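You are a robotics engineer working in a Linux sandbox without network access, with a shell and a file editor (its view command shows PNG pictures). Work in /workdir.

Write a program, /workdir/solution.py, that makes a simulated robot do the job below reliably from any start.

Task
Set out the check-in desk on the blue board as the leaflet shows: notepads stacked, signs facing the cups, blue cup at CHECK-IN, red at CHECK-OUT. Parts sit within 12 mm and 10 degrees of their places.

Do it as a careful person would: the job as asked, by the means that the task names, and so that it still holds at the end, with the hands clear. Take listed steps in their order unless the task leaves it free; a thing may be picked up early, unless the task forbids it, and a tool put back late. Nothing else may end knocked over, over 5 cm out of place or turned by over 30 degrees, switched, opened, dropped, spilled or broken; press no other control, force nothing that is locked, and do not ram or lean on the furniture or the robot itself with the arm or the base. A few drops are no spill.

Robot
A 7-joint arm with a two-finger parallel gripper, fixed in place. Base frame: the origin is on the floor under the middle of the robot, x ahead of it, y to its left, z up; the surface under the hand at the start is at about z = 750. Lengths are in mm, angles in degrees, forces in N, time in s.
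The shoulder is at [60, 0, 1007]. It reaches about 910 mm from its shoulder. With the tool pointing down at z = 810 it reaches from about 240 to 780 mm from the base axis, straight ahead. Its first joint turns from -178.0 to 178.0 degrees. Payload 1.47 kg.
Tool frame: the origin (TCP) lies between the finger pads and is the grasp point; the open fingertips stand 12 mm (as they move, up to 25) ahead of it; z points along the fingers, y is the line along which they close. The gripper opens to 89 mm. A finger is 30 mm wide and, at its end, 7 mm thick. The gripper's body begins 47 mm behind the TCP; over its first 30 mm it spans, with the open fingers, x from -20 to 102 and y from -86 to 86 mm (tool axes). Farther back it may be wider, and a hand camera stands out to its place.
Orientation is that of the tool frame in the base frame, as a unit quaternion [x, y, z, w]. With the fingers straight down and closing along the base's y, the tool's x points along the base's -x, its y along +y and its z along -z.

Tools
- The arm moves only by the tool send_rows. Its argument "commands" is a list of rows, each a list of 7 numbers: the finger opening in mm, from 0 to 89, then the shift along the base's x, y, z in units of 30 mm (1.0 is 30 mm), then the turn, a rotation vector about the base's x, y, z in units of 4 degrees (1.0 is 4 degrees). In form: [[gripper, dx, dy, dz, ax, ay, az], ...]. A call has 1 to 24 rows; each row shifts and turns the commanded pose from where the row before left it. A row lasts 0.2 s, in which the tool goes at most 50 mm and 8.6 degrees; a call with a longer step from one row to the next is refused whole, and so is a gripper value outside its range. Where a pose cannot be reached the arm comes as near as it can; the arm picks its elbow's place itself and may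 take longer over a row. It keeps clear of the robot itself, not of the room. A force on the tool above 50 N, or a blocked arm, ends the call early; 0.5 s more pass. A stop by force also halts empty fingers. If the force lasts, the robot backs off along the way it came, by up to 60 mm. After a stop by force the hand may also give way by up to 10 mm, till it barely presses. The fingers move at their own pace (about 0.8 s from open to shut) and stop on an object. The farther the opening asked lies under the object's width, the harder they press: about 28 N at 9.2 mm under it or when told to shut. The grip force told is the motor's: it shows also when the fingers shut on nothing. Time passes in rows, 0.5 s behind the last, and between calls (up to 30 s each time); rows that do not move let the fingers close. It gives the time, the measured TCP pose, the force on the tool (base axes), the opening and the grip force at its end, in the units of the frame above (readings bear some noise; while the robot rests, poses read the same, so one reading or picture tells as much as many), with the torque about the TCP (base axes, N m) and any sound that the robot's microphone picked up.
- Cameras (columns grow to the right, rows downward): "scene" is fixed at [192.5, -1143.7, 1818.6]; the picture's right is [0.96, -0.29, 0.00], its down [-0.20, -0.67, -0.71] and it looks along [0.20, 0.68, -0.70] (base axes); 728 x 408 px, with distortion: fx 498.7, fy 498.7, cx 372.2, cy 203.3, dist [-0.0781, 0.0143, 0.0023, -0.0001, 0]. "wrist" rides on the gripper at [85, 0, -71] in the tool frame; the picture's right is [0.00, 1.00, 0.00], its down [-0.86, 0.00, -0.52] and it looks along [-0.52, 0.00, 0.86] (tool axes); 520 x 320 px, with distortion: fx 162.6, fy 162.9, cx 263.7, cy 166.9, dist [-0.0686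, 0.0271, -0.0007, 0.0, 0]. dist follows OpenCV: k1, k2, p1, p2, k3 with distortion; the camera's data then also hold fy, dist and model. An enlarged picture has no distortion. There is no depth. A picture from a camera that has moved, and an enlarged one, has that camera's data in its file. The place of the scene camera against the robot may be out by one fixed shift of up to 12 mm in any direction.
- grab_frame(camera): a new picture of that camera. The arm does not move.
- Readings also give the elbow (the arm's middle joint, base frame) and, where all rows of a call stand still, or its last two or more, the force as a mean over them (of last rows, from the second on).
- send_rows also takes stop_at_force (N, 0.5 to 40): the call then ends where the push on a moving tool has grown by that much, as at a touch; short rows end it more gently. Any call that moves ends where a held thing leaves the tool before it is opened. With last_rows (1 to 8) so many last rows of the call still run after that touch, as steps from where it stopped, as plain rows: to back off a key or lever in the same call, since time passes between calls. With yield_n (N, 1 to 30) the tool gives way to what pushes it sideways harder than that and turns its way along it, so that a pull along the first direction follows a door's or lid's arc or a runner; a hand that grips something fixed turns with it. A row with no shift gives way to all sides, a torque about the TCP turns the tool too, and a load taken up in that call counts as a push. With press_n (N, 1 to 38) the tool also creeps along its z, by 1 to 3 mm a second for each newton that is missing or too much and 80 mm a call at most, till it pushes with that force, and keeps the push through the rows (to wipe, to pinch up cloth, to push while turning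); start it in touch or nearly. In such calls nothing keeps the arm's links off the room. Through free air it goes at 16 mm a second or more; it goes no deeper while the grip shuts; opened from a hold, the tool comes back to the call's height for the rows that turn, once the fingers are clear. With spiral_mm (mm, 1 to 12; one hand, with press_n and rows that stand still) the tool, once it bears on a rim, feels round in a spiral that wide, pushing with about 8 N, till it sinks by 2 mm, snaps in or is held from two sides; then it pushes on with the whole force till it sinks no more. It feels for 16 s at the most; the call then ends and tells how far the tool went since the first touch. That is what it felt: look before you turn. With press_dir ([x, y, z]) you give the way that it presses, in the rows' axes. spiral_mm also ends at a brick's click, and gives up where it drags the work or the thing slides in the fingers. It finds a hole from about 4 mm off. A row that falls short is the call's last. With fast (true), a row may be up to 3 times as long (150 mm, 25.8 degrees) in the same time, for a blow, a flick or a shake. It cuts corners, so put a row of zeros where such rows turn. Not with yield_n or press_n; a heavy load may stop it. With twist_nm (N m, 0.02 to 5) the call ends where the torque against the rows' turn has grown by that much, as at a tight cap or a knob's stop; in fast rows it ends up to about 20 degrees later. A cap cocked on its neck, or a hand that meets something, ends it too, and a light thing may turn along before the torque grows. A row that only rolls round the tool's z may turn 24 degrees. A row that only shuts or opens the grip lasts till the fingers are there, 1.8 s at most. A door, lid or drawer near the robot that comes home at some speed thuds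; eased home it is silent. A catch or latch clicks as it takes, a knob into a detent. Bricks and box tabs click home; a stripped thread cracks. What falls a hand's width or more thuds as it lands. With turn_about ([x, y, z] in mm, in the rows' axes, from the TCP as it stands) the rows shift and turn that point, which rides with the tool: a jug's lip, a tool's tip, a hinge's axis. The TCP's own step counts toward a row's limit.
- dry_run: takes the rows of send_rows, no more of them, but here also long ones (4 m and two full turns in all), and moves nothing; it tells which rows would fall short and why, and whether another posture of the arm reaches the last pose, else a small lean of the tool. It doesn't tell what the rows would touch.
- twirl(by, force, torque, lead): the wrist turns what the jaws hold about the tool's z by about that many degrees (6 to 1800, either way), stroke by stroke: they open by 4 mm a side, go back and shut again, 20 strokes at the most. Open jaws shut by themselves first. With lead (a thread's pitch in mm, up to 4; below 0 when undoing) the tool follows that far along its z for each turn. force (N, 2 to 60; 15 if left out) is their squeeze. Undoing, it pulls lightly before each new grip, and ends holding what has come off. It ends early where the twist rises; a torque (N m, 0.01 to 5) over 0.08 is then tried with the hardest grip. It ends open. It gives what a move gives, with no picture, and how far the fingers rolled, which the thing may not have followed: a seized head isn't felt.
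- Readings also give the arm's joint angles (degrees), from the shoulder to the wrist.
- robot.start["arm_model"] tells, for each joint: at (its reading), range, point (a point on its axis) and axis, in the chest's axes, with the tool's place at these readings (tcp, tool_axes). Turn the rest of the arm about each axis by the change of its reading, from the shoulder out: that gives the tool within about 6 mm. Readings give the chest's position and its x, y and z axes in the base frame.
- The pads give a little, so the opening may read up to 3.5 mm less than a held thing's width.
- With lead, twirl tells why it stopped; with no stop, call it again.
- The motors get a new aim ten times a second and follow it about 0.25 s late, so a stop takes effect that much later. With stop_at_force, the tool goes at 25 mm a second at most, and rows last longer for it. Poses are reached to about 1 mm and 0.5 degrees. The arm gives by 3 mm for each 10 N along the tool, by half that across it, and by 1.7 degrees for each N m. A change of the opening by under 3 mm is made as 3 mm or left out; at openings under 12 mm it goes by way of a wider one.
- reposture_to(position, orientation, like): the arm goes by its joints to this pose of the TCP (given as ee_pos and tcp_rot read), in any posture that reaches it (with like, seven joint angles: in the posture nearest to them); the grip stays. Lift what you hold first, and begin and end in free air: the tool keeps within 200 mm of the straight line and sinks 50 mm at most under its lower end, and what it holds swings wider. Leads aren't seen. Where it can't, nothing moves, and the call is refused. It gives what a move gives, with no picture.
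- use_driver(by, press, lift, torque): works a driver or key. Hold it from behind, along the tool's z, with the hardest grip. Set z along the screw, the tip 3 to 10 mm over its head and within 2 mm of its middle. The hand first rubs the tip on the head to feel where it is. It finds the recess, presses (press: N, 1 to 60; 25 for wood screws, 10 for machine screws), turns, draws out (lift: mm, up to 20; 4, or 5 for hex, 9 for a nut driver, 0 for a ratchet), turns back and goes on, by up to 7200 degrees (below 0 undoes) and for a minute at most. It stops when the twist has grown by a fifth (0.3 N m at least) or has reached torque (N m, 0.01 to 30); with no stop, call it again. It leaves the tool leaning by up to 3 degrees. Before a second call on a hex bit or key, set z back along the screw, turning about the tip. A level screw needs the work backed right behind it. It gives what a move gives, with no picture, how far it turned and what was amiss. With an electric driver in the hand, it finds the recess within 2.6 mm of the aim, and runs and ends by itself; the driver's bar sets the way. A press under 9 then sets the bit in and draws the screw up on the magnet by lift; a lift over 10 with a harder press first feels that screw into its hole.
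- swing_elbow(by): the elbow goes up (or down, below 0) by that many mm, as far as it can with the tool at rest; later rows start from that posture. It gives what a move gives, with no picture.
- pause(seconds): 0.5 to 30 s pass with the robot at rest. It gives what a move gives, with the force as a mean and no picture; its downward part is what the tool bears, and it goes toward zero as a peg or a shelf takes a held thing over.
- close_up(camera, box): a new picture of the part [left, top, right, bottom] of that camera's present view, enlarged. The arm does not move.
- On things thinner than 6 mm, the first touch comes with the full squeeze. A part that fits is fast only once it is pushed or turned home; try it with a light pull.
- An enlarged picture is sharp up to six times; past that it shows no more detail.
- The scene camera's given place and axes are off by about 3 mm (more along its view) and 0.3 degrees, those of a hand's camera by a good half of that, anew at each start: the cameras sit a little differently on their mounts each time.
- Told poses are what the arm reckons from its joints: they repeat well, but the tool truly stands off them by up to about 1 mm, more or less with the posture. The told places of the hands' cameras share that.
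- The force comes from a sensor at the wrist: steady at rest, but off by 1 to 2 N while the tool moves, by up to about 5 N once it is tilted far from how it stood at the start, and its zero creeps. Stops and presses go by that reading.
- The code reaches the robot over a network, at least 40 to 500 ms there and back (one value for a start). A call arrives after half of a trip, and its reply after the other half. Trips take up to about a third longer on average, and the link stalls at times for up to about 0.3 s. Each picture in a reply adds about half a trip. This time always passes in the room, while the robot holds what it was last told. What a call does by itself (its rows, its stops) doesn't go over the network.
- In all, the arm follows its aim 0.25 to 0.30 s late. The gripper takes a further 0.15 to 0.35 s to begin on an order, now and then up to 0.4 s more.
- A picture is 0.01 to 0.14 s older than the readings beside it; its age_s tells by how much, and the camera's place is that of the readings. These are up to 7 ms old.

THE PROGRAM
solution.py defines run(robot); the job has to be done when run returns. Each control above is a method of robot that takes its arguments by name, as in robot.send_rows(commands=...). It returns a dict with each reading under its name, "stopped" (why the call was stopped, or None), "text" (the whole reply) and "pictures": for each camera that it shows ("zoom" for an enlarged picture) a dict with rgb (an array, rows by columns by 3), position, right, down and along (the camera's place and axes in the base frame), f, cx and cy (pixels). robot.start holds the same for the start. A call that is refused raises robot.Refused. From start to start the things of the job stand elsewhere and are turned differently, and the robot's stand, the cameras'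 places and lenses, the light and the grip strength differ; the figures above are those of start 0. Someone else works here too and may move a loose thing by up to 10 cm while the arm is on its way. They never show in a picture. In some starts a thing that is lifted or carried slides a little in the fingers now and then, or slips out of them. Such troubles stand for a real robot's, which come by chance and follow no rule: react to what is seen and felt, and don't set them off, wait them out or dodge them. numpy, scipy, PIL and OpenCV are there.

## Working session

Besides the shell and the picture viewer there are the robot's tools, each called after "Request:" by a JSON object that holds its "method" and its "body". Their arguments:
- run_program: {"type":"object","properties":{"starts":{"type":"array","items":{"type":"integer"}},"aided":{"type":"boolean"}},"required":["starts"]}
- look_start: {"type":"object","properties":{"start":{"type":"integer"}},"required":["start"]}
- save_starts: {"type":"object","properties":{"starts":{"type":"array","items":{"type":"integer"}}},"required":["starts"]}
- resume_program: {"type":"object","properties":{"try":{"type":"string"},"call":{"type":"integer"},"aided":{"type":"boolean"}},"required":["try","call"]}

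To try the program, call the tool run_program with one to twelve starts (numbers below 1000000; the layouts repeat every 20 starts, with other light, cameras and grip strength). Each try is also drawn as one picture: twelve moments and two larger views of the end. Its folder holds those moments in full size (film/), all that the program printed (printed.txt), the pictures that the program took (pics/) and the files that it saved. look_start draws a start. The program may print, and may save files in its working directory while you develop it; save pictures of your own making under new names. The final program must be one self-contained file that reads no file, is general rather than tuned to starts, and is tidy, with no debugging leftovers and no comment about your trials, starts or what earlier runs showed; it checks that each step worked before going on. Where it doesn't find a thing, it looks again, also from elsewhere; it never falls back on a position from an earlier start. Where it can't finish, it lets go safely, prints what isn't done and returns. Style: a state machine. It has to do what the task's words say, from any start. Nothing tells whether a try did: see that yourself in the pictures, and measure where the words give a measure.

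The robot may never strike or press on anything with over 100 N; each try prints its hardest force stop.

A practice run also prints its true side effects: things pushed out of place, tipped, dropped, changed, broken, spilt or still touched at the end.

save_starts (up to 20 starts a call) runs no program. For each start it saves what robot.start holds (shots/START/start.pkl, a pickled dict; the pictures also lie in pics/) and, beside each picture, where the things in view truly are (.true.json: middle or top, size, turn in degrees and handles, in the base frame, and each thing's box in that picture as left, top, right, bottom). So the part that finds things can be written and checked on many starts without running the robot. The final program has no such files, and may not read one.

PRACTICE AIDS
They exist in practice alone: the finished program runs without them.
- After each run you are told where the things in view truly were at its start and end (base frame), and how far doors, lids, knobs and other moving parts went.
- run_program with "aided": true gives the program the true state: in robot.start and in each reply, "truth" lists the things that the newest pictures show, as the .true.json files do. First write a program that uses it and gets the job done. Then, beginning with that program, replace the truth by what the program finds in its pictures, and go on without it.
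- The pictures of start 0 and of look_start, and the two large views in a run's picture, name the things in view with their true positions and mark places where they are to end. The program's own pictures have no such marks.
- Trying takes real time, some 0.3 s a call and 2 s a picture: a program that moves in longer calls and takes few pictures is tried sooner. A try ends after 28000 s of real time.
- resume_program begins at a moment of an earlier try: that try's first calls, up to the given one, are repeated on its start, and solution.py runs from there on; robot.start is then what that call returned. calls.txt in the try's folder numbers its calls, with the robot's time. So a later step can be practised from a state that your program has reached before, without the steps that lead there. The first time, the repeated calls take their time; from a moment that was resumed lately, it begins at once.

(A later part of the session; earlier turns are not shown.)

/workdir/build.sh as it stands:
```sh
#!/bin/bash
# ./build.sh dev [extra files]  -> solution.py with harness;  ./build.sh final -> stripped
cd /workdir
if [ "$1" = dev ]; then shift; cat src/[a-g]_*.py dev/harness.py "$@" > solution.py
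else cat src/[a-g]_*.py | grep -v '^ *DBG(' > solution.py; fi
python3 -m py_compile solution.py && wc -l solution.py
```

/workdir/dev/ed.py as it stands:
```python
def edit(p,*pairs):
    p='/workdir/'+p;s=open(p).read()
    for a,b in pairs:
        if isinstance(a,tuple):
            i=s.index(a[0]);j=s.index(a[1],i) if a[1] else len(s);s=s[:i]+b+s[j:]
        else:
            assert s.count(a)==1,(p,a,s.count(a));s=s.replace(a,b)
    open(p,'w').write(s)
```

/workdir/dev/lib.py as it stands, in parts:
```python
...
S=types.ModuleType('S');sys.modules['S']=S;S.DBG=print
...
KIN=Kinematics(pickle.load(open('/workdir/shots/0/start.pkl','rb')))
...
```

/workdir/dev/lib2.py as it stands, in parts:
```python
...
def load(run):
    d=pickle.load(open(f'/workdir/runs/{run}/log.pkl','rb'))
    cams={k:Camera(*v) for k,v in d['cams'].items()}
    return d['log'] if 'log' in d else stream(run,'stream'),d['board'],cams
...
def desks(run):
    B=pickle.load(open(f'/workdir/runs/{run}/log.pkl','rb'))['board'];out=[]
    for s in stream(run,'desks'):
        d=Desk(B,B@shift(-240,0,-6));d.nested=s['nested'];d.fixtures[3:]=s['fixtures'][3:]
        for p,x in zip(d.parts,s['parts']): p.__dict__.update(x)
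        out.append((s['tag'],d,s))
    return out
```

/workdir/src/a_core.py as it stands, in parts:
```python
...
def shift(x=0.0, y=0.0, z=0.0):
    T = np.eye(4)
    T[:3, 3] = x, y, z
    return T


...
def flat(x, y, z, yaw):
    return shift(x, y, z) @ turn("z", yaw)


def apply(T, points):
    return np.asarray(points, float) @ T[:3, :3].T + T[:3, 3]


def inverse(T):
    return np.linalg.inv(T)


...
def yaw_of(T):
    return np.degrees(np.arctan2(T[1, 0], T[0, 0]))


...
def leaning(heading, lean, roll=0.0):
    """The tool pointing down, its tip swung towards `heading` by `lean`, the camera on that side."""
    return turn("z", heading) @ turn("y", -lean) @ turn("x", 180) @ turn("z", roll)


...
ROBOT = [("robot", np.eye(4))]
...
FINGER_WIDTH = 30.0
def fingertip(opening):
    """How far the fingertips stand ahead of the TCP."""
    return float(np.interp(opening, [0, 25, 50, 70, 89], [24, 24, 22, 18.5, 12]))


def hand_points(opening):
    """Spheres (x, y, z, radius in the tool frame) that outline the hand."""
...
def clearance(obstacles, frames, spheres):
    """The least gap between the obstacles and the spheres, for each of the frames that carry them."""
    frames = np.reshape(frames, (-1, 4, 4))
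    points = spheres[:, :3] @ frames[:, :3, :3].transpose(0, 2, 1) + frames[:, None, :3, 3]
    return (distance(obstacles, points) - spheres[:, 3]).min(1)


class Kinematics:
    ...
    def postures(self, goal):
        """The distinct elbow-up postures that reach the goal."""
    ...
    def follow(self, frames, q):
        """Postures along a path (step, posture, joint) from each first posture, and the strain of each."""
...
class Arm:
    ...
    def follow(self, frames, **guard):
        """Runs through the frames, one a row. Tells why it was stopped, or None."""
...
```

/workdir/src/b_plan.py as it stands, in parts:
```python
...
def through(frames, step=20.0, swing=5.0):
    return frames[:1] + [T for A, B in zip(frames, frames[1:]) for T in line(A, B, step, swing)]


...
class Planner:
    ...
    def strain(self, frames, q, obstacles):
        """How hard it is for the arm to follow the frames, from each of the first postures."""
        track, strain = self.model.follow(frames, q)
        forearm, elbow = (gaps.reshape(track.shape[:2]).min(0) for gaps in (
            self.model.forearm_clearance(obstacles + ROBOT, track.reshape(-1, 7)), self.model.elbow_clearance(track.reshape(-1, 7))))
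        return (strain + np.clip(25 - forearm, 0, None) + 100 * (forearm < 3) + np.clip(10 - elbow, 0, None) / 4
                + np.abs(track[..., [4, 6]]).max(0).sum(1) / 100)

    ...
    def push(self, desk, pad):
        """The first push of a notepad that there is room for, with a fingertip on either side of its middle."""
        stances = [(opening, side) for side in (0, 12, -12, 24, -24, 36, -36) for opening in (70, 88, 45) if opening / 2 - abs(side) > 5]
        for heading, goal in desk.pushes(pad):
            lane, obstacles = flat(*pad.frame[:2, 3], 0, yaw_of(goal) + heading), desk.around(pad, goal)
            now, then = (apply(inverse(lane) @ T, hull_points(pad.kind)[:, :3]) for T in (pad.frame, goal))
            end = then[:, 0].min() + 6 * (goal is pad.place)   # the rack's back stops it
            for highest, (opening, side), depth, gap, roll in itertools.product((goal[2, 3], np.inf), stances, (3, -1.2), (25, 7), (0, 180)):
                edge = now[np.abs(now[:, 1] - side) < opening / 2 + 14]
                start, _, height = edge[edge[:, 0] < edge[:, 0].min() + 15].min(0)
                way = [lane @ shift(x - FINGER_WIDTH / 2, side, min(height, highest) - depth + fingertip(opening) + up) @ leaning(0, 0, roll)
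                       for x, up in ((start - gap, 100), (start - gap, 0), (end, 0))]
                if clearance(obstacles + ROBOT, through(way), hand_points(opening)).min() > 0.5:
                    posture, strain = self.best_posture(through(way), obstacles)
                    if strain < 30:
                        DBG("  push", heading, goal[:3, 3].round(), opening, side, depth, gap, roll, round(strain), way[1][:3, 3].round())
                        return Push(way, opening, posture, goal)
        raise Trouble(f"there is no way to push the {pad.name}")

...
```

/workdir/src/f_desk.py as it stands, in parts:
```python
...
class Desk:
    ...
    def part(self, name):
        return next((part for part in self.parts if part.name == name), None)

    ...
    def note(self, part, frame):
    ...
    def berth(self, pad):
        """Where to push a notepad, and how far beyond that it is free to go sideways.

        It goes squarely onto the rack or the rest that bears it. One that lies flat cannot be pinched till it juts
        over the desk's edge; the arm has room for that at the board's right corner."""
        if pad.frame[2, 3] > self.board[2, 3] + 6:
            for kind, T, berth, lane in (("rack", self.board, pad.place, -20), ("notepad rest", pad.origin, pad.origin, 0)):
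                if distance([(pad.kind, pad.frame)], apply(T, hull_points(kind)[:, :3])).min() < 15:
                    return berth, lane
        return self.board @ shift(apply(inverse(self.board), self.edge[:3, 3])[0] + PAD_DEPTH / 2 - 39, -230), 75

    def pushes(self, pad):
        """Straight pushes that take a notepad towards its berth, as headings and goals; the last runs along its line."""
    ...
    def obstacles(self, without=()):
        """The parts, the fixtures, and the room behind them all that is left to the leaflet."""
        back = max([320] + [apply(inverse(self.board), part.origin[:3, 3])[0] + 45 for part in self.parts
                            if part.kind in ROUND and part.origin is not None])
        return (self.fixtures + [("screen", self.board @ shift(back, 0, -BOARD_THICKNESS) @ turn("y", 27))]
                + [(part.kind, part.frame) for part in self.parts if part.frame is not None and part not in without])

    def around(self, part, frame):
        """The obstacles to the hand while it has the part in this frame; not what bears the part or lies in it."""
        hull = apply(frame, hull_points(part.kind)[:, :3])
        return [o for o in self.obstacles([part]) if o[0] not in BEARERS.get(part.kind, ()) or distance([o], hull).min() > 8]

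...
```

```bash
cd /workdir && cat dev/t53.py dev/drop.py dev/drop_p.py dev/drop_3.py dev/harness.py dev/sum.py dev/show.sh
```

```text
from lib2 import *
S.DBG=print
P=Planner(KIN)
def lean(T,ax,deg): return T@turn(ax,deg)
for run in sys.argv[1:]:
    B=load(run)[1];print(run,B[:3,3].round())
    d=[x for x in desks(run) if x[0]=='APPROACH lower notepad'][0][1];p=d.part('lower notepad');p.taken=True;s=np.sign(p.origin[1,3]-B[1,3])
    cases={'normal':p.place@shift(-26),'146':B@flat(46,-30,24,6),'home+y':B@flat(97,12,24,0),'flat right':B@flat(-60,-188,0,-2),'flat left':B@flat(-80,170,0,10),
      'lean rails':B@flat(-10,20,17,4)@turn('y',-11),'lean eraser':B@flat(-20,-190,17.5,0)@turn('y',-11.3),'lean rest':p.origin@shift(15,-s*115,-10)@turn('x',s*13)}
    for k,T in cases.items():
        print(' ',k);d.note(p,T);t0=time.time()
        for i in range(6):
            if p.is_home(): break
            if d.berth(p)[0] is not p.place:
                S.DBG=lambda *a:None;pl=P.next_move(d,p);S.DBG=print
                if pl: print('  pinch',round(pl.cost));break
            try: d.note(p,P.push(d,p).goal)
            except Trouble as e: print('  ',e);break
        print('     s',round(time.time()-t0,1))

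# ---- practice only: let parts go during their first carry ----
DROP=dict(done=set(),left=None)
def PREPARE(job):
    rng=DROP['rng']=np.random.default_rng(int(job.robot.start['pictures']['scene']['rgb'].sum())%100000)
    DROP['names']=CHOOSE_DROPS(rng)
def SABOTAGE(robot,kw):
    job=H['job'];part=job.part
    if not H['state'].startswith('CARRY') or part.name not in DROP['names'] or part.fallen or np.linalg.norm((part.frame-job.plan.goal)[:2,3])<150: return None
    rows=kw['commands']
    if DROP['left'] is None:
        if len(rows)<6 or max(abs(r[1])+abs(r[2]) for r in rows)<0.01: return None
        DROP['left']=int(DROP['rng'].uniform(0.1,0.9)*H['waylen'])
    if DROP['left']>=len(rows)-1 and len(rows)==24: DROP['left']=max(DROP['left']-24,0);return None
    k=min(DROP['left'],len(rows)-2);DROP['left']=None;DROP['names'].remove(part.name)
    w=min(89,job.arm.width+(14 if part.kind!='notepad' else 40))
    k=min(k,19);rows=[r if i<k else [w]+r[1:] for i,r in enumerate(rows[:k+3])]
    out=robot.send_rows(commands=rows+[[w,0,0,0,0,0,0]]*2)
    if part.kind in('notepad','sign'):
        a=Rotation.from_quat(out['tcp_rot']).as_matrix()[:,2]*-0.7
        out=robot.send_rows(commands=[[w,*a.tolist(),0,0,0]]*2)
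        if part.kind=='notepad': out=robot.send_rows(commands=[[w,a[0]*1.5,a[1]*1.5,0.3,0,0,0]]*2)
    robot.pause(seconds=2)
    tr=[t for c in('wrist','scene') for t in robot.grab_frame(camera=c).get('truth',[]) if t['name']==TNAME[part.name] or(part.name=='blue cup' and t['name']=='red paper cup')]
    out=dict(robot.send_rows(commands=[[job.arm.opening,0,0,0,0,0,0]]*4))
    print('DROPPED',part.name,out['ee_pos'],{str((t['name'][:3],t['centre'],t['tilt'],t['foot_top_z'])) for t in tr if np.linalg.norm(np.subtract(t['centre'],out['ee_pos'])[:2])<300})
    out['stopped']='let go on purpose';return out
_lc=Planner.lowest_carry
def _lc2(*a):
    w=_lc(*a);H['waylen']=len(w) if w else 0;return w
Planner.lowest_carry=_lc2
def CHOOSE_DROPS(rng): return ['lower notepad','upper notepad']
_choose=Job.choose
def _choose2(job):
    s=_choose(job)
    if s is State.APPROACH and job.part.kind not in('pot','eraser','notepad'):
        return State.FINISH
    return s
Job.choose=_choose2
def CHOOSE_DROPS(rng): return list(rng.choice([n for n,k,_ in LEAFLET if k!='notepad'],3,replace=False))


# ---- development harness (never in the final file) ----
import pickle,traceback,time as _time
np.set_printoptions(suppress=True,linewidth=220)
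TNAME={'pen pot':'mesh pen pot','eraser':'whiteboard eraser','lower notepad':'yellow notepad','upper notepad':'yellow notepad','CHECK-IN sign':'check-in sign','CHECK-OUT sign':'check-out sign','CHECK-IN holder':'cup holder','CHECK-OUT holder':'cup holder','blue cup':'blue paper cup','red cup':'red paper cup','hand gel':'hand gel'}
H=dict(truth=[],log=[],job=None,state='X x')
def true_error(name,T):
    c=[t for ts in H['truth'][-20:][::-1] for t in ts if t['name']==TNAME[name]]
    if not c: return ''
    newest=[t for ts in H['truth'][-2:] for t in ts if t['name']==TNAME[name]]
    c=newest if newest and (name[-3:] not in('pad','der') or len({str(t['centre']) for t in newest})>1) else c
    t=min(c,key=lambda t:np.linalg.norm(np.r_[t['centre'][:2],t['foot_top_z'][0]]-T[:3,3]))
    yaw=0 if name[-3:] in('pot','der','cup','gel') else wrap(yaw_of(T)-t['yaw']-90*(name!='eraser'))
    return f"ERR {np.r_[T[:3,3]-np.r_[t['centre'][:2],t['foot_top_z'][0]],yaw].round(1)}"+(f" tilt {t['tilt']}" if t['tilt'] else '')
def DBG(*a):
    if a[0]=='STATE':
        H['state']=f'{a[1]} {a[2]}';j=H['job']
        if j.desk and a[1] in('SEARCH','APPROACH'):
            with open('desks.pkl','ab') as f: pickle.dump(dict(tag=H['state'],n=H.get('n'),nested=j.desk.nested,fixtures=j.desk.fixtures,parts=[dict(p.__dict__) for p in j.desk.parts],q=j.arm.joints,tool=j.arm.pose),f)
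    if a[0]=='  confirm': a=a[:2]+(a[2][:3,3].round(1),)+a[3:]+(H['state'].split()[0],true_error(a[1],a[2]))
    if a[0]=='  found?' and a[3]: a=a+(true_error(a[1],flat(*a[3][0],a[3][1])),)
    print(' '.join(str(x) for x in a).replace('np.float64','').replace('array',''))
def keep(e):
    with open('stream.pkl','ab') as f: pickle.dump(e,f)
class Proxy:
    def __init__(s,r): s.r=r;s.start=r.start;s.Refused=r.Refused
    def __getattr__(s,k):
        def f(**kw):
            out=(k=='send_rows' and 'SABOTAGE' in globals() and SABOTAGE(s.r,kw)) or getattr(s.r,k)(**kw)
            if k=='close_up':
                a=H['job'].arm;H['truth']=H['truth'][-30:]+[out.get('truth',[])];H['n']=H.get('n',0)+1
                keep(dict(tag=H['state'],pic=out['pictures']['zoom'],truth=out.get('truth',[]),tool=a.pose,q=a.joints,width=a.width,time=a.reading['time'],cam=kw['camera']))
            return out
        return f
def run(robot):
    t0=_time.process_time();job=H['job']=Job(Proxy(robot))
    if 'PREPARE' in globals(): PREPARE(job)
    try: job.run()
    except Exception: print(traceback.format_exc())
    pickle.dump(dict(board=job.desk and job.desk.board,cams={k:(c.correction,c.white) for k,c in job.eyes.cameras.items()}),open('log.pkl','wb'))
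    print('cpu',round(_time.process_time()-t0),'pictures',H.get('n'),'time',job.arm.reading['time'],'MB',__import__('resource').getrusage(0).ru_maxrss//1000)
    print(' '*2600)
"""python3 sum.py 013 : one line per try"""
import sys,glob,re
def short(s): return s.replace('CHECK-','').replace('the ','').replace('there is ','')
for d in sorted(glob.glob(f'/workdir/runs/{sys.argv[1]}_*'),key=lambda d:int(d.split('start')[1])):
    t=open(d+'/printed.txt').read().splitlines();ev=[];cur=''
    for l in t:
        if l.startswith('STATE'):
            cur=' '.join(l.split()[2:-1])
            if l.split()[1]=='SEARCH' and ev and (ev[-1].startswith('S:') or ':' not in ev[-1]): ev.append('S:'+cur)
            elif l.split()[1]=='SEARCH' and not ev: ev.append('S:'+cur)
        elif l.startswith('DROPPED'): ev.append('D: '+l[8:l.index('[')]+','.join(sorted(set(re.findall(r'\], (\d+), \[',l)))))
        elif l.startswith('cpu'): ev.append(re.sub('pictures.*time','t',l))
        elif not l.startswith(' ') and not l.startswith('stopped') and 'on purpose' not in l: ev.append((f'[{cur}] ' if 'stopped' in l else '')+re.sub(r'; the commanded.*|stopped in row \d+: ','',l)[:110])
    print(d.split('start')[-1],short(' | '.join(ev)))
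#!/bin/bash
# show.sh run pattern before after [nth]
f=/workdir/runs/$1/printed.txt; n=$(grep -n -- "$2" $f | sed -n "${5:-1}p" | cut -d: -f1)
sed -n "$((n-$3>0?n-$3:1)),$((n+$4))p" $f | grep -v '^  fallen' | sed 's/; the commanded pose[^[]*/ /; s/err \[[^]]*\] \[[^]]*\]//; s/  */ /g' | cut -c1-190
```

```bash
cd /workdir && cat > /tmp/e.py <<'EOF'
import sys; sys.path.insert(0,'dev')
from ed import edit
edit('src/b_plan.py',
('''            for highest, (opening, side), depth, gap, roll in itertools.product((goal[2, 3], np.inf), stances, (3, -1.2), (25, 7), (0, 180)):
''','''            for lean, highest, (opening, side), depth, gap, roll in itertools.product(
                    (0, -15), (goal[2, 3], np.inf), stances, (3, -1.2), (25, 7), (0, 180)):
'''),
('''                way = [lane @ shift(x - FINGER_WIDTH / 2, side, min(height, highest) - depth + fingertip(opening) + up) @ leaning(0, 0, roll)
                       for x, up''','''                tool = shift(-FINGER_WIDTH / 2, side, min(height, highest) - depth) @ leaning(0, lean, roll) @ shift(0, 0, -fingertip(opening))
                way = [lane @ shift(x, 0, up) @ tool for x, up'''),
('gap, roll, round(strain)','gap, roll, lean, round(strain)'))
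edit('src/f_desk.py',('- 39, -230), 75','- 39, -230), 100'))
EOF
python3 /tmp/e.py && ./build.sh dev && cd dev && OMP_NUM_THREADS=1 python3 t53.py 029_start151 029_start146 030_start152 029_start141 2>&1 | cut -c1-150
```

```text
2070 solution.py
029_start151 [445.   0. 756.]
  normal
  push 0 [542.   0. 780.] 70 0 3 25 0 0 0 [387.   0. 795.]
     s 0.0
  146
  push 90.0 [491.   0. 780.] 45 -12 3 7 0 0 1 [ 503. -157.  799.]
  push 0 [542.   0. 780.] 70 0 3 25 0 0 0 [362.   0. 795.]
     s 0.2
  home+y
  push -90.0 [542.   0. 780.] 70 0 3 7 0 -15 1 [542. 135. 795.]
     s 0.6
  flat right
  push -90.0 [ 385. -230.  756.] 70 0 -1.2 25 0 0 1 [385. -41. 776.]
  push 180 [ 255. -230.  756.] 70 -24 -1.2 25 0 0 12 [ 514. -206.  776.]
  pinch 10
     s 3.6
  flat left
  push 180 [354. 170. 756.] 70 0 -1.2 7 0 0 15 [485. 170. 776.]
   there is no way to push the lower notepad
     s 9.1
  lean rails
  push -90.0 [435.   0. 780.] 70 0 3 25 0 0 1 [435. 168. 781.]
  push 0 [542.   0. 780.] 70 0 3 25 0 0 5 [306.   0. 795.]
     s 0.1
  lean eraser
  push 180 [ 355. -190.  756.] 88 0 -1.2 25 0 0 15 [ 552. -190.  769.]
  push -90.0 [ 355. -230.  756.] 70 0 -1.2 25 0 0 1 [355. -45. 776.]
  push 180 [ 255. -230.  756.] 70 0 -1.2 7 0 0 7 [ 466. -230.  776.]
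  pinch 10
     s 5.6
  lean rest
  pinch 9
     s 1.7
029_start146 [ 444. -100.  756.]
  normal
  push 0 [ 541. -100.  780.] 70 0 3 25 0 0 0 [ 386. -100.  795.]
     s 0.0
  146
  push 90.0 [ 490. -100.  780.] 45 -12 3 7 0 0 1 [ 502. -257.  799.]
  push 0 [ 541. -100.  780.] 70 0 3 25 0 0 0 [ 361. -100.  795.]
     s 0.4
  home+y
  push -90.0 [ 541. -100.  780.] 70 0 3 7 0 -15 1 [541.  35. 795.]
     s 0.9
  flat right
  push -90.0 [ 384. -330.  756.] 70 0 -1.2 25 0 0 1 [ 384. -141.  776.]
  push 180 [ 254. -330.  756.] 88 -12 -1.2 25 0 0 1 [ 513. -318.  770.]
  pinch 5
     s 1.3
  flat left
  push 180 [354.  70. 756.] 70 0 -1.2 7 0 0 23 [484.  70. 776.]
   there is no way to push the lower notepad
     s 12.7
  lean rails
  push -90.0 [ 434. -100.  780.] 70 0 3 25 0 0 1 [434.  68. 781.]
  push 0 [ 541. -100.  780.] 70 0 3 25 0 0 3 [ 305. -100.  795.]
     s 0.1
  lean eraser
  push 180 [ 354. -290.  756.] 88 0 -1.2 25 0 0 6 [ 552. -290.  770.]
  push -90.0 [ 354. -330.  756.] 70 0 -1.2 25 0 0 1 [ 354. -145.  776.]
  push 180 [ 254. -330.  756.] 70 0 -1.2 7 0 0 1 [ 465. -330.  776.]
  pinch 5
     s 1.4
  lean rest
  pinch 5
     s 1.0
030_start152 [ 445. -200.  756.]
  normal
  push 0 [ 542. -200.  780.] 70 0 3 25 0 0 0 [ 387. -200.  795.]
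     s 0.0
  146
  push 90.0 [ 491. -200.  780.] 45 -12 3 7 0 0 1 [ 503. -358.  799.]
  push 0 [ 542. -200.  780.] 70 0 3 25 0 0 0 [ 362. -200.  795.]
     s 0.4
  home+y
  push -90.0 [ 542. -200.  780.] 70 0 3 7 0 -15 1 [542. -66. 795.]
     s 1.1
  flat right
  push -90.0 [ 385. -430.  756.] 70 0 -1.2 25 0 0 1 [ 385. -242.  776.]
  push 180 [ 254. -430.  756.] 70 -24 -1.2 25 0 0 1 [ 514. -406.  776.]
  pinch 2
     s 1.3
  flat left
  push -90.0 [ 365. -430.  756.] 70 0 -1.2 25 0 0 1 [365. 124. 776.]
  push 180 [ 254. -430.  756.] 70 -24 -1.2 25 0 0 1 [ 494. -406.  776.]
  pinch 2
     s 1.0
  lean rails
  push -90.0 [ 435. -200.  780.] 70 0 3 25 0 0 1 [435. -33. 781.]
  push 0 [ 542. -200.  780.] 70 0 3 25 0 0 0 [ 306. -200.  795.]
     s 0.1
  lean eraser
  push 180 [ 354. -390.  756.] 88 0 -1.2 25 0 0 1 [ 552. -390.  770.]
  push -90.0 [ 354. -430.  756.] 70 0 -1.2 25 0 0 1 [ 354. -245.  776.]
  push 180 [ 254. -430.  756.] 70 0 -1.2 7 0 0 1 [ 465. -430.  776.]
  pinch 2
     s 0.6
  lean rest
  push 90.0 [355. 230. 790.] 70 0 -1.2 25 0 0 1 [369. -29. 776.]
  pinch 18
     s 10.4
029_start141 [445. -51. 756.]
  normal
  push 0 [542. -51. 780.] 70 0 3 25 0 0 0 [387. -51. 795.]
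     s 0.1
  146
  push 90.0 [491. -51. 780.] 45 -12 3 7 0 -15 1 [ 503. -203.  799.]
  push 0 [542. -51. 780.] 70 0 3 25 0 0 0 [362. -51. 795.]
     s 1.7
  home+y
  push -90.0 [542. -51. 780.] 70 0 3 7 0 -15 1 [542.  83. 795.]
     s 1.1
  flat right
  push -90.0 [ 385. -281.  756.] 70 0 -1.2 25 0 0 1 [385. -93. 776.]
  push 180 [ 254. -281.  756.] 70 -24 -1.2 25 0 0 7 [ 514. -257.  776.]
  pinch 7
     s 3.2
  flat left
  push -90.0 [ 365. -281.  756.] 70 0 -1.2 25 0 0 1 [366. 273. 776.]
  push 180 [ 254. -281.  756.] 70 -24 -1.2 25 0 0 6 [ 494. -257.  776.]
  pinch 7
     s 3.2
  lean rails
  push -90.0 [435. -51. 780.] 70 0 3 25 0 0 1 [435. 116. 781.]
  push 0 [542. -51. 780.] 70 0 3 25 0 0 4 [306. -51. 795.]
     s 0.1
  lean eraser
  push 180 [ 354. -241.  756.] 88 0 -1.2 25 0 0 10 [ 552. -241.  770.]
  push -90.0 [ 354. -281.  756.] 70 0 -1.2 25 0 0 1 [355. -96. 776.]
  push 180 [ 254. -281.  756.] 70 0 -1.2 7 0 0 2 [ 465. -281.  776.]
  pinch 7
     s 2.6
  lean rest
  push -90.0 [ 348. -479.  790.] 70 0 -1.2 25 0 0 1 [ 428. -234.  777.]
  pinch 7
     s 2.6
```

```bash
cd /workdir/dev && cat > t54.py <<'EOF'
from lib2 import *
S.DBG=print
P=Planner(KIN)
for run in sys.argv[1:]:
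    B=load(run)[1];print(run,B[:3,3].round())
    d=[x for x in desks(run) if x[0]=='APPROACH lower notepad'][0][1];p=d.part('lower notepad');p.taken=True
    for kind,T in d.obstacles([p]): print('   ',kind,apply(inverse(B),T[:3,3]).round(),round(yaw_of(T)))
    for x in (-90,-80,-70):
        d.note(p,B@flat(x,170,0,0));h,goal=[q for q in d.pushes(p) if abs(q[0])==90][0];obs=d.around(p,goal)
        for roll in(0,180):
            way=[B@flat(x,y,20+up,-90)@leaning(0,0,roll) for y,up in((300,100),(300,0),(-110,0))]
            fr=through(way);q=KIN.postures(fr[0])
            print(x,roll,clearance(obs+ROBOT,fr,hand_points(70)).min().round(1),P.strain(fr,q,obs).round(),KIN.follow(fr,q)[1].round())
EOF
OMP_NUM_THREADS=1 python3 t54.py 029_start151 029_start146
```

```text
029_start151 [445.   0. 756.]
    table [-240.   -0.   -6.] 0
    board [ 0. -0.  0.] 0
    rack [ 0. -0.  0.] 0
    notepad rest [-126. -447.   34.] -6
    notepad rest [-95. 400.  33.] 2
    sign rest [ 280. -341.   13.] -92
    sign rest [275. 355.  14.] 87
    screen [321.  -0.  -6.] 0
    pot [115. 197.  -0.] 60
    eraser [ 115. -200.    0.] 0
    notepad [-95. 400.  33.] 2
    sign [ 280. -341.   13.] -92
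    sign [275. 355.  14.] 87
    holder [276. -60.  -6.] 0
    holder [256.  56.  -6.] 0
    cup [271. 210.  -6.] 0
    cup [271. 210.   2.] 0
    gel [ 259. -185.   -6.] 0
-90 0 -1.0 [ 2. 24. 24.  2.] [ 0. 21. 22.  0.]
-90 180 -1.0 [ 1. 24. 25.] [ 0. 21. 22.]
-80 0 -1.0 [ 1. 24. 24.] [ 0. 21. 21.]
-80 180 -1.0 [ 1. 24. 24.] [ 0. 21. 21.]
-70 0 -1.0 [ 1. 23. 23.] [ 0. 20. 20.]
-70 180 -1.0 [ 1. 23. 24.] [ 0. 21. 21.]
029_start146 [ 444. -100.  756.]
    table [-240.   -0.   -6.] 0
    board [0. 0. 0.] 0
    rack [0. 0. 0.] 0
    notepad rest [-118. -409.   33.] 10
    notepad rest [-121.  393.   34.] 0
    sign rest [ 288. -349.   14.] -98
    sign rest [282. 344.  14.] 91
    screen [331.   0.  -6.] 0
    pot [114. 202.   0.] 54
    eraser [ 115. -201.    0.] 1
    notepad [-121.  393.   34.] 0
    sign [ 288. -349.   14.] -98
    sign [282. 344.  14.] 91
    holder [270.  93.  -6.] 0
    holder [286. -45.  -6.] 0
    cup [260. 213.  -5.] 0
    cup [260. 213.   3.] 0
    gel [ 258. -192.   -7.] 0
-90 0 -1.7 [2.] [0.]
-90 180 -1.7 [2.] [0.]
-80 0 -1.8 [1.] [0.]
-80 180 -1.8 [1.] [0.]
-70 0 -1.7 [1.] [0.]
-70 180 -1.7 [1.] [0.]
```

```bash
cd /workdir && ./build.sh dev dev/drop.py dev/drop_p.py
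```

```text
2109 solution.py
```

Request:
{"method": "run_program", "body": {"starts": [158,159,160,161,162,163,164,165], "aided": true}}

```text
start 158: the program ran to its end; ended at 506 s after 287 calls; force stops 0; side effects: none; picture: runs/032_start158/film.png
truly, at the start (base frame, mm): mesh pen pot middle [512.0, -364.0, 800.0], turned -88.0 degrees; whiteboard eraser middle [529.0, 356.0, 769.0], turned 9.0 degrees; yellow notepad middle [343.0, 427.0, 792.0], turned -93.0 degrees; yellow notepad middle [322.0, -445.0, 792.0], turned -75.0 degrees; hand gel middle [723.0, -160.0, 802.0], turned -112.0 degrees; check-in sign middle [698.0, -354.0, 770.0], turned 160.0 degrees; check-out sign middle [734.0, 346.0, 770.0], turned -7.0 degrees; cup holder middle [744.0, 88.0, 765.0], turned -80.0 degrees; blue paper cup middle [737.0, 190.0, 790.0], turned -75.0 degrees; cup holder middle [744.0, -66.0, 765.0], turned -92.0 degrees; red paper cup middle [737.0, 190.0, 798.0], turned -75.0 degrees; left notepad cover middle [343.0, 426.0, 795.0], turned to -0.0 degrees (shut 0.0, open 182.0)
truly, at the end (base frame, mm): mesh pen pot middle [561.0, 198.0, 806.0], turned -26.0 degrees; whiteboard eraser middle [560.0, -200.0, 775.0], turned -1.0 degrees; yellow notepad middle [543.0, -2.0, 788.0], turned -90.0 degrees; yellow notepad middle [543.0, -2.0, 782.0], turned -90.0 degrees; hand gel middle [723.0, -160.0, 802.0], turned -112.0 degrees; check-in sign middle [698.0, -354.0, 770.0], turned 160.0 degrees; check-out sign middle [734.0, 346.0, 770.0], turned -7.0 degrees; cup holder middle [744.0, 88.0, 765.0], turned -80.0 degrees; blue paper cup middle [737.0, 190.0, 790.0], turned -75.0 degrees; cup holder middle [744.0,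 -66.0, 765.0], turned -92.0 degrees; red paper cup middle [737.0, 190.0, 798.0], turned -75.0 degrees; left notepad cover middle [543.0, -3.0, 791.0], turned to -0.0 degrees (shut 0.0, open 182.0); desk board middle [445.0, 0.0, 773.0], turned -90.0 degrees; right notepad cover middle [543.0, -3.0, 785.0], turned to -0.0 degrees (shut 0.0, open 182.0)
truly, parts that move: left notepad cover turns from 0 (shut) to 182 (open) degrees: -0 at the start, -0 to -0 on the way, -0 at the end; right notepad cover turns from 0 (shut) to 182 (open) degrees: -0 at the start, -0 to -0 on the way, -0 at the end; check-in sign face turns from -55 (shut) to 60 (open) degrees: -0.9 at the start, -0.9 to -0.9 on the way, -0.9 at the end; check-out sign face turns from -55 (shut) to 60 (open) degrees: -0.9 at the start, -0.9 to -0.9 on the way, -0.9 at the end

start 159: the program ran to its end; ended at 1231 s after 805 calls; force stops 0; side effects: none; picture: runs/032_start159/film.png
truly, at the start (base frame, mm): mesh pen pot middle [527.0, -370.0, 800.0], turned -90.0 degrees; whiteboard eraser middle [527.0, 373.0, 769.0], turned 11.0 degrees; yellow notepad middle [331.0, 400.0, 792.0], turned -90.0 degrees; yellow notepad middle [362.0, -441.0, 792.0], turned -85.0 degrees; hand gel middle [741.0, -179.0, 802.0], turned -115.0 degrees; check-in sign middle [702.0, -336.0, 770.0], turned 175.0 degrees; check-out sign middle [736.0, 342.0, 770.0], turned 2.0 degrees; cup holder middle [728.0, 71.0, 765.0], turned -98.0 degrees; blue paper cup middle [732.0, 219.0, 790.0], turned -104.0 degrees; cup holder middle [707.0, -60.0, 765.0], turned -61.0 degrees; red paper cup middle [732.0, 219.0, 798.0], turned -104.0 degrees; left notepad cover middle [331.0, 399.0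, 795.0], turned to -0.0 degrees (shut 0.0, open 182.0); notepad rest middle [331.0, 400.0, 770.0], turned -90.0 degrees; check-out sign face middle [737.0, 324.0, 793.0], turned to -0.9 degrees (shut -55.0, open 60.0); desk board middle [445.0, 0.0, 773.0], turned -90.0 degrees; sign rest middle [736.0, 342.0, 760.0], turned -179.0 degrees
truly, at the end (base frame, mm): mesh pen pot middle [559.0, 199.0, 806.0], turned -29.0 degrees; whiteboard eraser middle [561.0, -201.0, 775.0], turned 0.0 degrees; yellow notepad middle [327.0, -230.0, 758.0], turned -90.0 degrees; yellow notepad middle [542.0, -1.0, 782.0], turned -90.0 degrees; hand gel middle [741.0, -179.0, 802.0], turned -115.0 degrees; check-in sign middle [702.0, -336.0, 770.0], turned 175.0 degrees; cup holder middle [728.0, 71.0, 765.0], turned -98.0 degrees; blue paper cup middle [732.0, 219.0, 790.0], turned -104.0 degrees; cup holder middle [707.0, -60.0, 765.0], turned -61.0 degrees; red paper cup middle [732.0, 219.0, 798.0], turned -104.0 degrees; left notepad cover middle [327.0, -231.0, 761.0], turned to -0.0 degrees (shut 0.0, open 182.0); desk board middle [445.0, 0.0, 773.0], turned -90.0 degrees; right notepad cover middle [542.0, -2.0, 785.0], turned to -0.0 degrees (shut 0.0, open 182.0); notepad rest middle [360.0, -440.0, 770.0], turned -86.0 degrees
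truly, parts that move: left notepad cover turns from 0 (shut) to 182 (open) degrees: -0 at the start, -0 to -0 on the way, -0 at the end; check-out sign face turns from -55 (shut) to 60 (open) degrees: -0.9 at the start, -0.9 to -0.9 on the way, -0.9 at the end; right notepad cover turns from 0 (shut) to 182 (open) degrees: -0 at the start, -0 to -0 on the way, -0 at the end; check-in sign face turns from -55 (shut) to 60 (open) degrees: -0.9 at the start, -0.9 to -0.9 on the way, -0.9 at the end

start 160: the program ran to its end; ended at 865 s after 471 calls; force stops 0; side effects: none; picture: runs/032_start160/film.png
truly, at the start (base frame, mm): mesh pen pot middle [509.0, -446.0, 800.0], turned -98.0 degrees; whiteboard eraser middle [535.0, 257.0, 769.0], turned -2.0 degrees; yellow notepad middle [321.0, 317.0, 792.0], turned -95.0 degrees; yellow notepad middle [335.0, -530.0, 792.0], turned -93.0 degrees; hand gel middle [714.0, -262.0, 802.0], turned -98.0 degrees; check-in sign middle [737.0, -454.0, 770.0], turned -163.0 degrees; check-out sign middle [729.0, 240.0, 770.0], turned -4.0 degrees; cup holder middle [708.0, -15.0, 765.0], turned -86.0 degrees; blue paper cup middle [706.0, 123.0, 790.0], turned -89.0 degrees; cup holder middle [692.0, -160.0, 765.0], turned -92.0 degrees; red paper cup middle [706.0, 123.0, 798.0], turned -89.0 degrees; desk board middle [445.0, -100.0, 773.0], turned -90.0 degrees; check-out sign face middle [728.0, 222.0, 793.0], turned to -0.9 degrees (shut -55.0, open 60.0); left notepad cover middle [321.0, 316.0, 795.0], turned to -0.0 degrees (shut 0.0, open 182.0); sign rest middle [729.0, 240.0, 760.0], turned 175.0 degrees
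truly, at the end (base frame, mm): mesh pen pot middle [560.0, 100.0, 806.0], turned -41.0 degrees; whiteboard eraser middle [569.0, -298.0, 775.0], turned -1.0 degrees; yellow notepad middle [542.0, -102.0, 782.0], turned -90.0 degrees; yellow notepad middle [542.0, -101.0, 788.0], turned -90.0 degrees; hand gel middle [714.0, -262.0, 802.0], turned -98.0 degrees; check-in sign middle [737.0, -454.0, 770.0], turned -163.0 degrees; check-out sign middle [729.0, 240.0, 770.0], turned -4.0 degrees; cup holder middle [708.0, -15.0, 765.0], turned -86.0 degrees; blue paper cup middle [706.0, 123.0, 790.0], turned -89.0 degrees; cup holder middle [692.0, -160.0, 765.0], turned -92.0 degrees; red paper cup middle [706.0, 123.0, 798.0], turned -89.0 degrees; right notepad cover middle [542.0, -101.0, 791.0], turned to -0.0 degrees (shut 0.0, open 182.0); desk board middle [445.0, -100.0, 773.0], turned -90.0 degrees; left notepad cover middle [542.0, -103.0, 785.0], turned to -0.0 degrees (shut 0.0, open 182.0)
truly, parts that move: check-out sign face turns from -55 (shut) to 60 (open) degrees: -0.9 at the start, -0.9 to -0.9 on the way, -0.9 at the end; left notepad cover turns from 0 (shut) to 182 (open) degrees: -0 at the start, -0 to -0 on the way, -0 at the end; right notepad cover turns from 0 (shut) to 182 (open) degrees: -0 at the start, -0 to -0 on the way, -0 at the end; check-in sign face turns from -55 (shut) to 60 (open) degrees: -0.9 at the start, -0.9 to -0.9 on the way, -0.9 at the end

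start 161: the program ran to its end; ended at 1108 s after 659 calls; force stops 0; side effects: none; picture: runs/032_start161/film.png
truly, at the start (base frame, mm): mesh pen pot middle [538.0, -431.0, 800.0], turned -98.0 degrees; whiteboard eraser middle [530.0, 308.0, 769.0], turned -10.0 degrees; yellow notepad middle [330.0, 396.0, 792.0], turned -87.0 degrees; yellow notepad middle [335.0, -475.0, 792.0], turned -108.0 degrees; hand gel middle [691.0, -204.0, 802.0], turned -81.0 degrees; check-in sign middle [724.0, -413.0, 770.0], turned 178.0 degrees; check-out sign middle [725.0, 311.0, 770.0], turned 6.0 degrees; cup holder middle [721.0, 44.0, 765.0], turned -74.0 degrees; blue paper cup middle [723.0, 179.0, 790.0], turned -71.0 degrees; cup holder middle [714.0, -127.0, 765.0], turned -87.0 degrees; red paper cup middle [723.0, 179.0, 798.0], turned -71.0 degrees; left notepad cover middle [330.0, 395.0, 795.0], turned to -0.0 degrees (shut 0.0, open 182.0)
truly, at the end (base frame, mm): mesh pen pot middle [560.0, 151.0, 806.0], turned -47.0 degrees; whiteboard eraser middle [561.0, -250.0, 775.0], turned 0.0 degrees; yellow notepad middle [542.0, -54.0, 782.0], turned -90.0 degrees; yellow notepad middle [368.0, -277.0, 758.0], turned -88.0 degrees; hand gel middle [691.0, -204.0, 802.0], turned -81.0 degrees; check-in sign middle [724.0, -413.0, 770.0], turned 178.0 degrees; check-out sign middle [725.0, 311.0, 770.0], turned 6.0 degrees; cup holder middle [721.0, 44.0, 765.0], turned -74.0 degrees; blue paper cup middle [723.0, 179.0, 790.0], turned -71.0 degrees; cup holder middle [714.0, -127.0, 765.0], turned -87.0 degrees; red paper cup middle [723.0, 179.0, 798.0], turned -71.0 degrees; right notepad cover middle [368.0, -277.0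, 761.0], turned to -0.0 degrees (shut 0.0, open 182.0); notepad rest middle [335.0, -475.0, 770.0], turned -108.0 degrees; desk board middle [445.0, -50.0, 773.0], turned -90.0 degrees; left notepad cover middle [542.0, -55.0, 785.0], turned to -0.0 degrees (shut 0.0, open 182.0)
truly, parts that move: left notepad cover turns from 0 (shut) to 182 (open) degrees: -0 at the start, -0 to 0.5 on the way, -0 at the end; right notepad cover turns from 0 (shut) to 182 (open) degrees: -0 at the start, -0 to -0 on the way, -0 at the end; check-in sign face turns from -55 (shut) to 60 (open) degrees: -0.9 at the start, -0.9 to -0.9 on the way, -0.9 at the end; check-out sign face turns from -55 (shut) to 60 (open) degrees: -0.9 at the start, -0.9 to -0.9 on the way, -0.9 at the end

start 162: the program ran to its end; ended at 498 s after 295 calls; force stops 0; side effects: none; picture: runs/032_start162/film.png
truly, at the start (base frame, mm): mesh pen pot middle [521.0, -404.0, 800.0], turned -85.0 degrees; whiteboard eraser middle [536.0, 337.0, 769.0], turned 5.0 degrees; yellow notepad middle [330.0, 390.0, 792.0], turned -88.0 degrees; yellow notepad middle [328.0, -465.0, 792.0], turned -85.0 degrees; hand gel middle [705.0, -239.0, 802.0], turned -97.0 degrees; check-in sign middle [731.0, -405.0, 770.0], turned 162.0 degrees; check-out sign middle [745.0, 287.0, 770.0], turned 11.0 degrees; cup holder middle [702.0, 11.0, 765.0], turned -79.0 degrees; blue paper cup middle [715.0, 164.0, 790.0], turned -93.0 degrees; cup holder middle [715.0, -94.0, 765.0], turned -82.0 degrees; red paper cup middle [715.0, 164.0, 798.0], turned -93.0 degrees; right notepad cover middle [328.0, -466.0, 795.0], turned to -0.0 degrees (shut 0.0, open 182.0); notepad rest middle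 [328.0, -465.0, 770.0], turned -85.0 degrees; desk board middle [445.0, -50.0, 773.0], turned -90.0 degrees; check-in sign face middle [737.0, -388.0, 793.0], turned to -0.9 degrees (shut -55.0, open 60.0)
truly, at the end (base frame, mm): mesh pen pot middle [560.0, 149.0, 806.0], turned -24.0 degrees; whiteboard eraser middle [560.0, -249.0, 775.0], turned 0.0 degrees; yellow notepad middle [542.0, -50.0, 788.0], turned -90.0 degrees; yellow notepad middle [542.0, -50.0, 782.0], turned -90.0 degrees; hand gel middle [705.0, -239.0, 802.0], turned -97.0 degrees; check-in sign middle [731.0, -405.0, 770.0], turned 162.0 degrees; check-out sign middle [745.0, 287.0, 770.0], turned 11.0 degrees; cup holder middle [702.0, 11.0, 765.0], turned -79.0 degrees; blue paper cup middle [715.0, 164.0, 790.0], turned -93.0 degrees; cup holder middle [715.0, -94.0, 765.0], turned -82.0 degrees; red paper cup middle [715.0, 164.0, 798.0], turned -93.0 degrees; left notepad cover middle [542.0, -51.0, 791.0], turned to -0.0 degrees (shut 0.0, open 182.0); right notepad cover middle [542.0, -50.0, 785.0], turned to -0.0 degrees (shut 0.0, open 182.0); desk board middle [445.0, -50.0, 773.0], turned -90.0 degrees; check-in sign face middle [737.0, -388.0, 793.0], turned to -0.9 degrees (shut -55.0, open 60.0); sign rest middle [731.0, -405.0, 760.0], turned -18.0 degrees
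truly, parts that move: right notepad cover turns from 0 (shut) to 182 (open) degrees: -0 at the start, -0 to -0 on the way, -0 at the end; check-in sign face turns from -55 (shut) to 60 (open) degrees: -0.9 at the start, -0.9 to -0.9 on the way, -0.9 at the end; left notepad cover turns from 0 (shut) to 182 (open) degrees: -0 at the start, -0 to -0 on the way, -0 at the end; check-out sign face turns from -55 (shut) to 60 (open) degrees: -0.9 at the start, -0.9 to -0.9 on the way, -0.9 at the end

start 163: the program ran to its end; ended at 1087 s after 642 calls; force stops 0; side effects: none; picture: runs/032_start163/film.png
truly, at the start (base frame, mm): mesh pen pot middle [509.0, -385.0, 800.0], turned -88.0 degrees; whiteboard eraser middle [521.0, 324.0, 769.0], turned -7.0 degrees; yellow notepad middle [336.0, 363.0, 792.0], turned -85.0 degrees; yellow notepad middle [324.0, -467.0, 792.0], turned -97.0 degrees; hand gel middle [727.0, -230.0, 802.0], turned -75.0 degrees; check-in sign middle [696.0, -404.0, 770.0], turned 162.0 degrees; check-out sign middle [733.0, 300.0, 770.0], turned -5.0 degrees; cup holder middle [699.0, 29.0, 765.0], turned -83.0 degrees; blue paper cup middle [712.0, 171.0, 790.0], turned -68.0 degrees; cup holder middle [710.0, -125.0, 765.0], turned -103.0 degrees; red paper cup middle [712.0, 171.0, 798.0], turned -68.0 degrees; desk board middle [445.0, -50.0, 773.0], turned -90.0 degrees; check-in sign face middle [702.0, -387.0, 793.0], turned to -0.9 degrees (shut -55.0, open 60.0)
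truly, at the end (base frame, mm): mesh pen pot middle [560.0, 149.0, 806.0], turned -32.0 degrees; whiteboard eraser middle [560.0, -251.0, 775.0], turned 0.0 degrees; yellow notepad middle [310.0, -153.0, 758.0], turned -90.0 degrees; yellow notepad middle [542.0, -49.0, 782.0], turned -90.0 degrees; hand gel middle [727.0, -230.0, 802.0], turned -75.0 degrees; check-in sign middle [696.0, -404.0, 770.0], turned 162.0 degrees; check-out sign middle [733.0, 300.0, 770.0], turned -5.0 degrees; cup holder middle [699.0, 29.0, 765.0], turned -83.0 degrees; blue paper cup middle [712.0, 171.0, 790.0], turned -68.0 degrees; cup holder middle [710.0, -125.0, 765.0], turned -103.0 degrees; red paper cup middle [712.0, 171.0, 798.0], turned -68.0 degrees; left notepad cover middle [310.0, -153.0, 761.0], turned to -0.0 degrees (shut 0.0, open 182.0); notepad rest middle [324.0, -467.0, 770.0], turned -97.0 degrees; desk board middle [445.0, -50.0, 773.0], turned -90.0 degrees; right notepad cover middle [542.0, -50.0, 785.0], turned to -0.0 degrees (shut 0.0, open 182.0)
truly, parts that move: check-in sign face turns from -55 (shut) to 60 (open) degrees: -0.9 at the start, -0.9 to -0.9 on the way, -0.9 at the end; left notepad cover turns from 0 (shut) to 182 (open) degrees: -0 at the start, -0 to -0 on the way, -0 at the end; right notepad cover turns from 0 (shut) to 182 (open) degrees: -0 at the start, -0 to -0 on the way, -0 at the end; check-out sign face turns from -55 (shut) to 60 (open) degrees: -0.9 at the start, -0.9 to -0.9 on the way, -0.9 at the end

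start 164: the program ran to its end; ended at 1182 s after 762 calls; force stops 0; side effects: none; picture: runs/032_start164/film.png
truly, at the start (base frame, mm): mesh pen pot middle [500.0, -442.0, 800.0], turned -91.0 degrees; whiteboard eraser middle [534.0, 281.0, 769.0], turned -9.0 degrees; yellow notepad middle [321.0, 322.0, 792.0], turned -80.0 degrees; yellow notepad middle [334.0, -516.0, 792.0], turned -85.0 degrees; hand gel middle [710.0, -273.0, 802.0], turned -77.0 degrees; check-in sign middle [710.0, -464.0, 770.0], turned -165.0 degrees; check-out sign middle [743.0, 235.0, 770.0], turned -2.0 degrees; cup holder middle [715.0, -4.0, 765.0], turned -126.0 degrees; blue paper cup middle [719.0, 101.0, 790.0], turned -81.0 degrees; cup holder middle [743.0, -175.0, 765.0], turned -99.0 degrees; red paper cup middle [719.0, 101.0, 798.0], turned -81.0 degrees; desk board middle [445.0, -100.0, 773.0], turned -90.0 degrees; left notepad cover middle [321.0, 321.0, 795.0], turned to -0.0 degrees (shut 0.0, open 182.0)
truly, at the end (base frame, mm): mesh pen pot middle [562.0, 101.0, 806.0], turned -33.0 degrees; whiteboard eraser middle [561.0, -300.0, 775.0], turned 0.0 degrees; yellow notepad middle [364.0, 204.0, 780.0], turned -80.0 degrees; yellow notepad middle [542.0, -102.0, 782.0], turned -90.0 degrees; hand gel middle [710.0, -273.0, 802.0], turned -77.0 degrees; check-in sign middle [710.0, -464.0, 770.0], turned -165.0 degrees; check-out sign middle [743.0, 235.0, 770.0], turned -2.0 degrees; cup holder middle [715.0, -4.0, 765.0], turned -126.0 degrees; blue paper cup middle [719.0, 101.0, 790.0], turned -81.0 degrees; cup holder middle [743.0, -175.0, 765.0], turned -99.0 degrees; red paper cup middle [719.0, 101.0, 798.0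], turned -81.0 degrees; notepad rest middle [321.0, 322.0, 770.0], turned -80.0 degrees; left notepad cover middle [364.0, 202.0, 783.0], turned to -0.0 degrees (shut 0.0, open 182.0)
truly, parts that move: left notepad cover turns from 0 (shut) to 182 (open) degrees: -0 at the start, -0 to -0 on the way, -0 at the end; right notepad cover turns from 0 (shut) to 182 (open) degrees: -0 at the start, -0 to -0 on the way, -0 at the end; check-out sign face turns from -55 (shut) to 60 (open) degrees: -0.9 at the start, -0.9 to -0.9 on the way, -0.9 at the end; check-in sign face turns from -55 (shut) to 60 (open) degrees: -0.9 at the start, -0.9 to -0.9 on the way, -0.9 at the end

start 165: the program ran to its end; ended at 969 s after 462 calls; force stops 0; side effects: none; picture: runs/032_start165/film.png
truly, at the start (base frame, mm): mesh pen pot middle [528.0, -432.0, 800.0], turned -90.0 degrees; whiteboard eraser middle [517.0, 266.0, 769.0], turned 28.0 degrees; yellow notepad middle [336.0, 346.0, 792.0], turned -92.0 degrees; yellow notepad middle [343.0, -504.0, 792.0], turned -96.0 degrees; hand gel middle [714.0, -275.0, 802.0], turned -108.0 degrees; check-in sign middle [710.0, -453.0, 770.0], turned 161.0 degrees; check-out sign middle [742.0, 240.0, 770.0], turned -5.0 degrees; cup holder middle [703.0, -52.0, 765.0], turned -83.0 degrees; blue paper cup middle [737.0, 113.0, 790.0], turned -78.0 degrees; cup holder middle [734.0, -156.0, 765.0], turned -69.0 degrees; red paper cup middle [737.0, 113.0, 798.0], turned -78.0 degrees; right notepad cover middle [343.0, -505.0, 795.0], turned to -0.0 degrees (shut 0.0, open 182.0); desk board middle [445.0, -100.0, 773.0], turned -90.0 degrees; check-in sign face middle [716.0, -436.0, 793.0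], turned to -0.9 degrees (shut -55.0, open 60.0)
truly, at the end (base frame, mm): mesh pen pot middle [560.0, 101.0, 806.0], turned -35.0 degrees; whiteboard eraser middle [561.0, -300.0, 775.0], turned 0.0 degrees; yellow notepad middle [542.0, -100.0, 788.0], turned -90.0 degrees; yellow notepad middle [542.0, -99.0, 782.0], turned -90.0 degrees; hand gel middle [714.0, -275.0, 802.0], turned -108.0 degrees; check-in sign middle [710.0, -453.0, 770.0], turned 161.0 degrees; check-out sign middle [742.0, 240.0, 770.0], turned -5.0 degrees; cup holder middle [703.0, -52.0, 765.0], turned -83.0 degrees; blue paper cup middle [737.0, 113.0, 790.0], turned -78.0 degrees; cup holder middle [734.0, -156.0, 765.0], turned -69.0 degrees; red paper cup middle [737.0, 113.0, 798.0], turned -78.0 degrees; left notepad cover middle [542.0, -101.0, 791.0], turned to -0.0 degrees (shut 0.0, open 182.0); desk board middle [445.0, -100.0, 773.0], turned -90.0 degrees; right notepad cover middle [542.0, -100.0, 785.0], turned to -0.0 degrees (shut 0.0, open 182.0)
truly, parts that move: right notepad cover turns from 0 (shut) to 182 (open) degrees: -0 at the start, -0 to -0 on the way, -0 at the end; check-in sign face turns from -55 (shut) to 60 (open) degrees: -0.9 at the start, -0.9 to -0.9 on the way, -0.9 at the end; left notepad cover turns from 0 (shut) to 182 (open) degrees: -0 at the start, -0 to -0 on the way, -0 at the end; check-out sign face turns from -55 (shut) to 60 (open) degrees: -0.9 at the start, -0.9 to -0.9 on the way, -0.9 at the end
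```

```bash
cd /workdir && python3 dev/sum.py 032
```

```text
158 D: lower notepad 0 | D: upper notepad 16 | Not in place: IN sign, OUT sign, IN holder, OUT holder, blue cup, red cup, hand gel. | cpu 82 t 506.4 MB 357
159 D: lower notepad 0 | push: no way to push lower notepad | push: no way to push lower notepad | take: lower notepad has moved | take: fingers did not get lower notepad | recover: a pose is out of reach | take: lower notepad has moved | carry: a pose is out of reach | approach: upper notepad has moved | Not in place: upper notepad, IN sign, OUT sign, IN holder, OUT holder, blue cup, red c | cpu 247 t 1231.1 MB 385
160 D: lower notepad 0 | push: no way to push lower notepad | D: upper notepad 10 | search: arm was blocked (forearm on robot's body) | push: no way to push upper notepad | Not in place: IN sign, OUT sign, IN holder, OUT holder, blue cup, red cup, hand gel. | cpu 136 t 865.2 MB 356
161 [pen pot] take: force on tool changed by as much as was asked | D: lower notepad 14 | take: lower notepad has moved | take: lower notepad has moved | D: upper notepad 0 | push: no way to push upper notepad | push: no way to push upper notepad | push: no way to push upper notepad | push: no way to push upper notepad | push: no way to push upper notepad | push: no way to push upper notepad | push: no way to push upper notepad | push: no way to push upper notepad | push: no way to push upper notepad | push: no way to push upper notepad | push: no way to push upper notepad | Not in place: upper notepad, IN sign, OUT sign, IN holder, OUT holder, blue cup, red c | cpu 180 t 1107.1 MB 363
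162 D: lower notepad 0 | D: upper notepad 19 | Not in place: IN sign, OUT sign, IN holder, OUT holder, blue cup, red cup, hand gel. | cpu 78 t 498.4 MB 357
163 D: lower notepad 0 | D: upper notepad 0 | Not in place: upper notepad, IN sign, OUT sign, IN holder, OUT holder, blue cup, red c | cpu 109 t 1086.6 MB 357
164 D: lower notepad 0 | push: no way to push lower notepad | push: no way to push lower notepad | push: no way to push lower notepad | push: no way to push lower notepad | D: upper notepad 13 | take: upper notepad has moved | take: upper notepad has moved | take: upper notepad has moved | take: upper notepad has moved | [upper notepad] push: force on tool changed by as much as was asked | Not in place: upper notepad, IN sign, OUT sign, IN holder, OUT holder, blue cup, red c | cpu 189 t 1181.4 MB 362
165 D: lower notepad 0 | approach: lower notepad has moved | take: fingers did not get lower notepad | D: upper notepad 15 | approach: upper notepad has moved | Not in place: IN sign, OUT sign, IN holder, OUT holder, blue cup, red cup, hand gel. | cpu 111 t 969.0 MB 360
```

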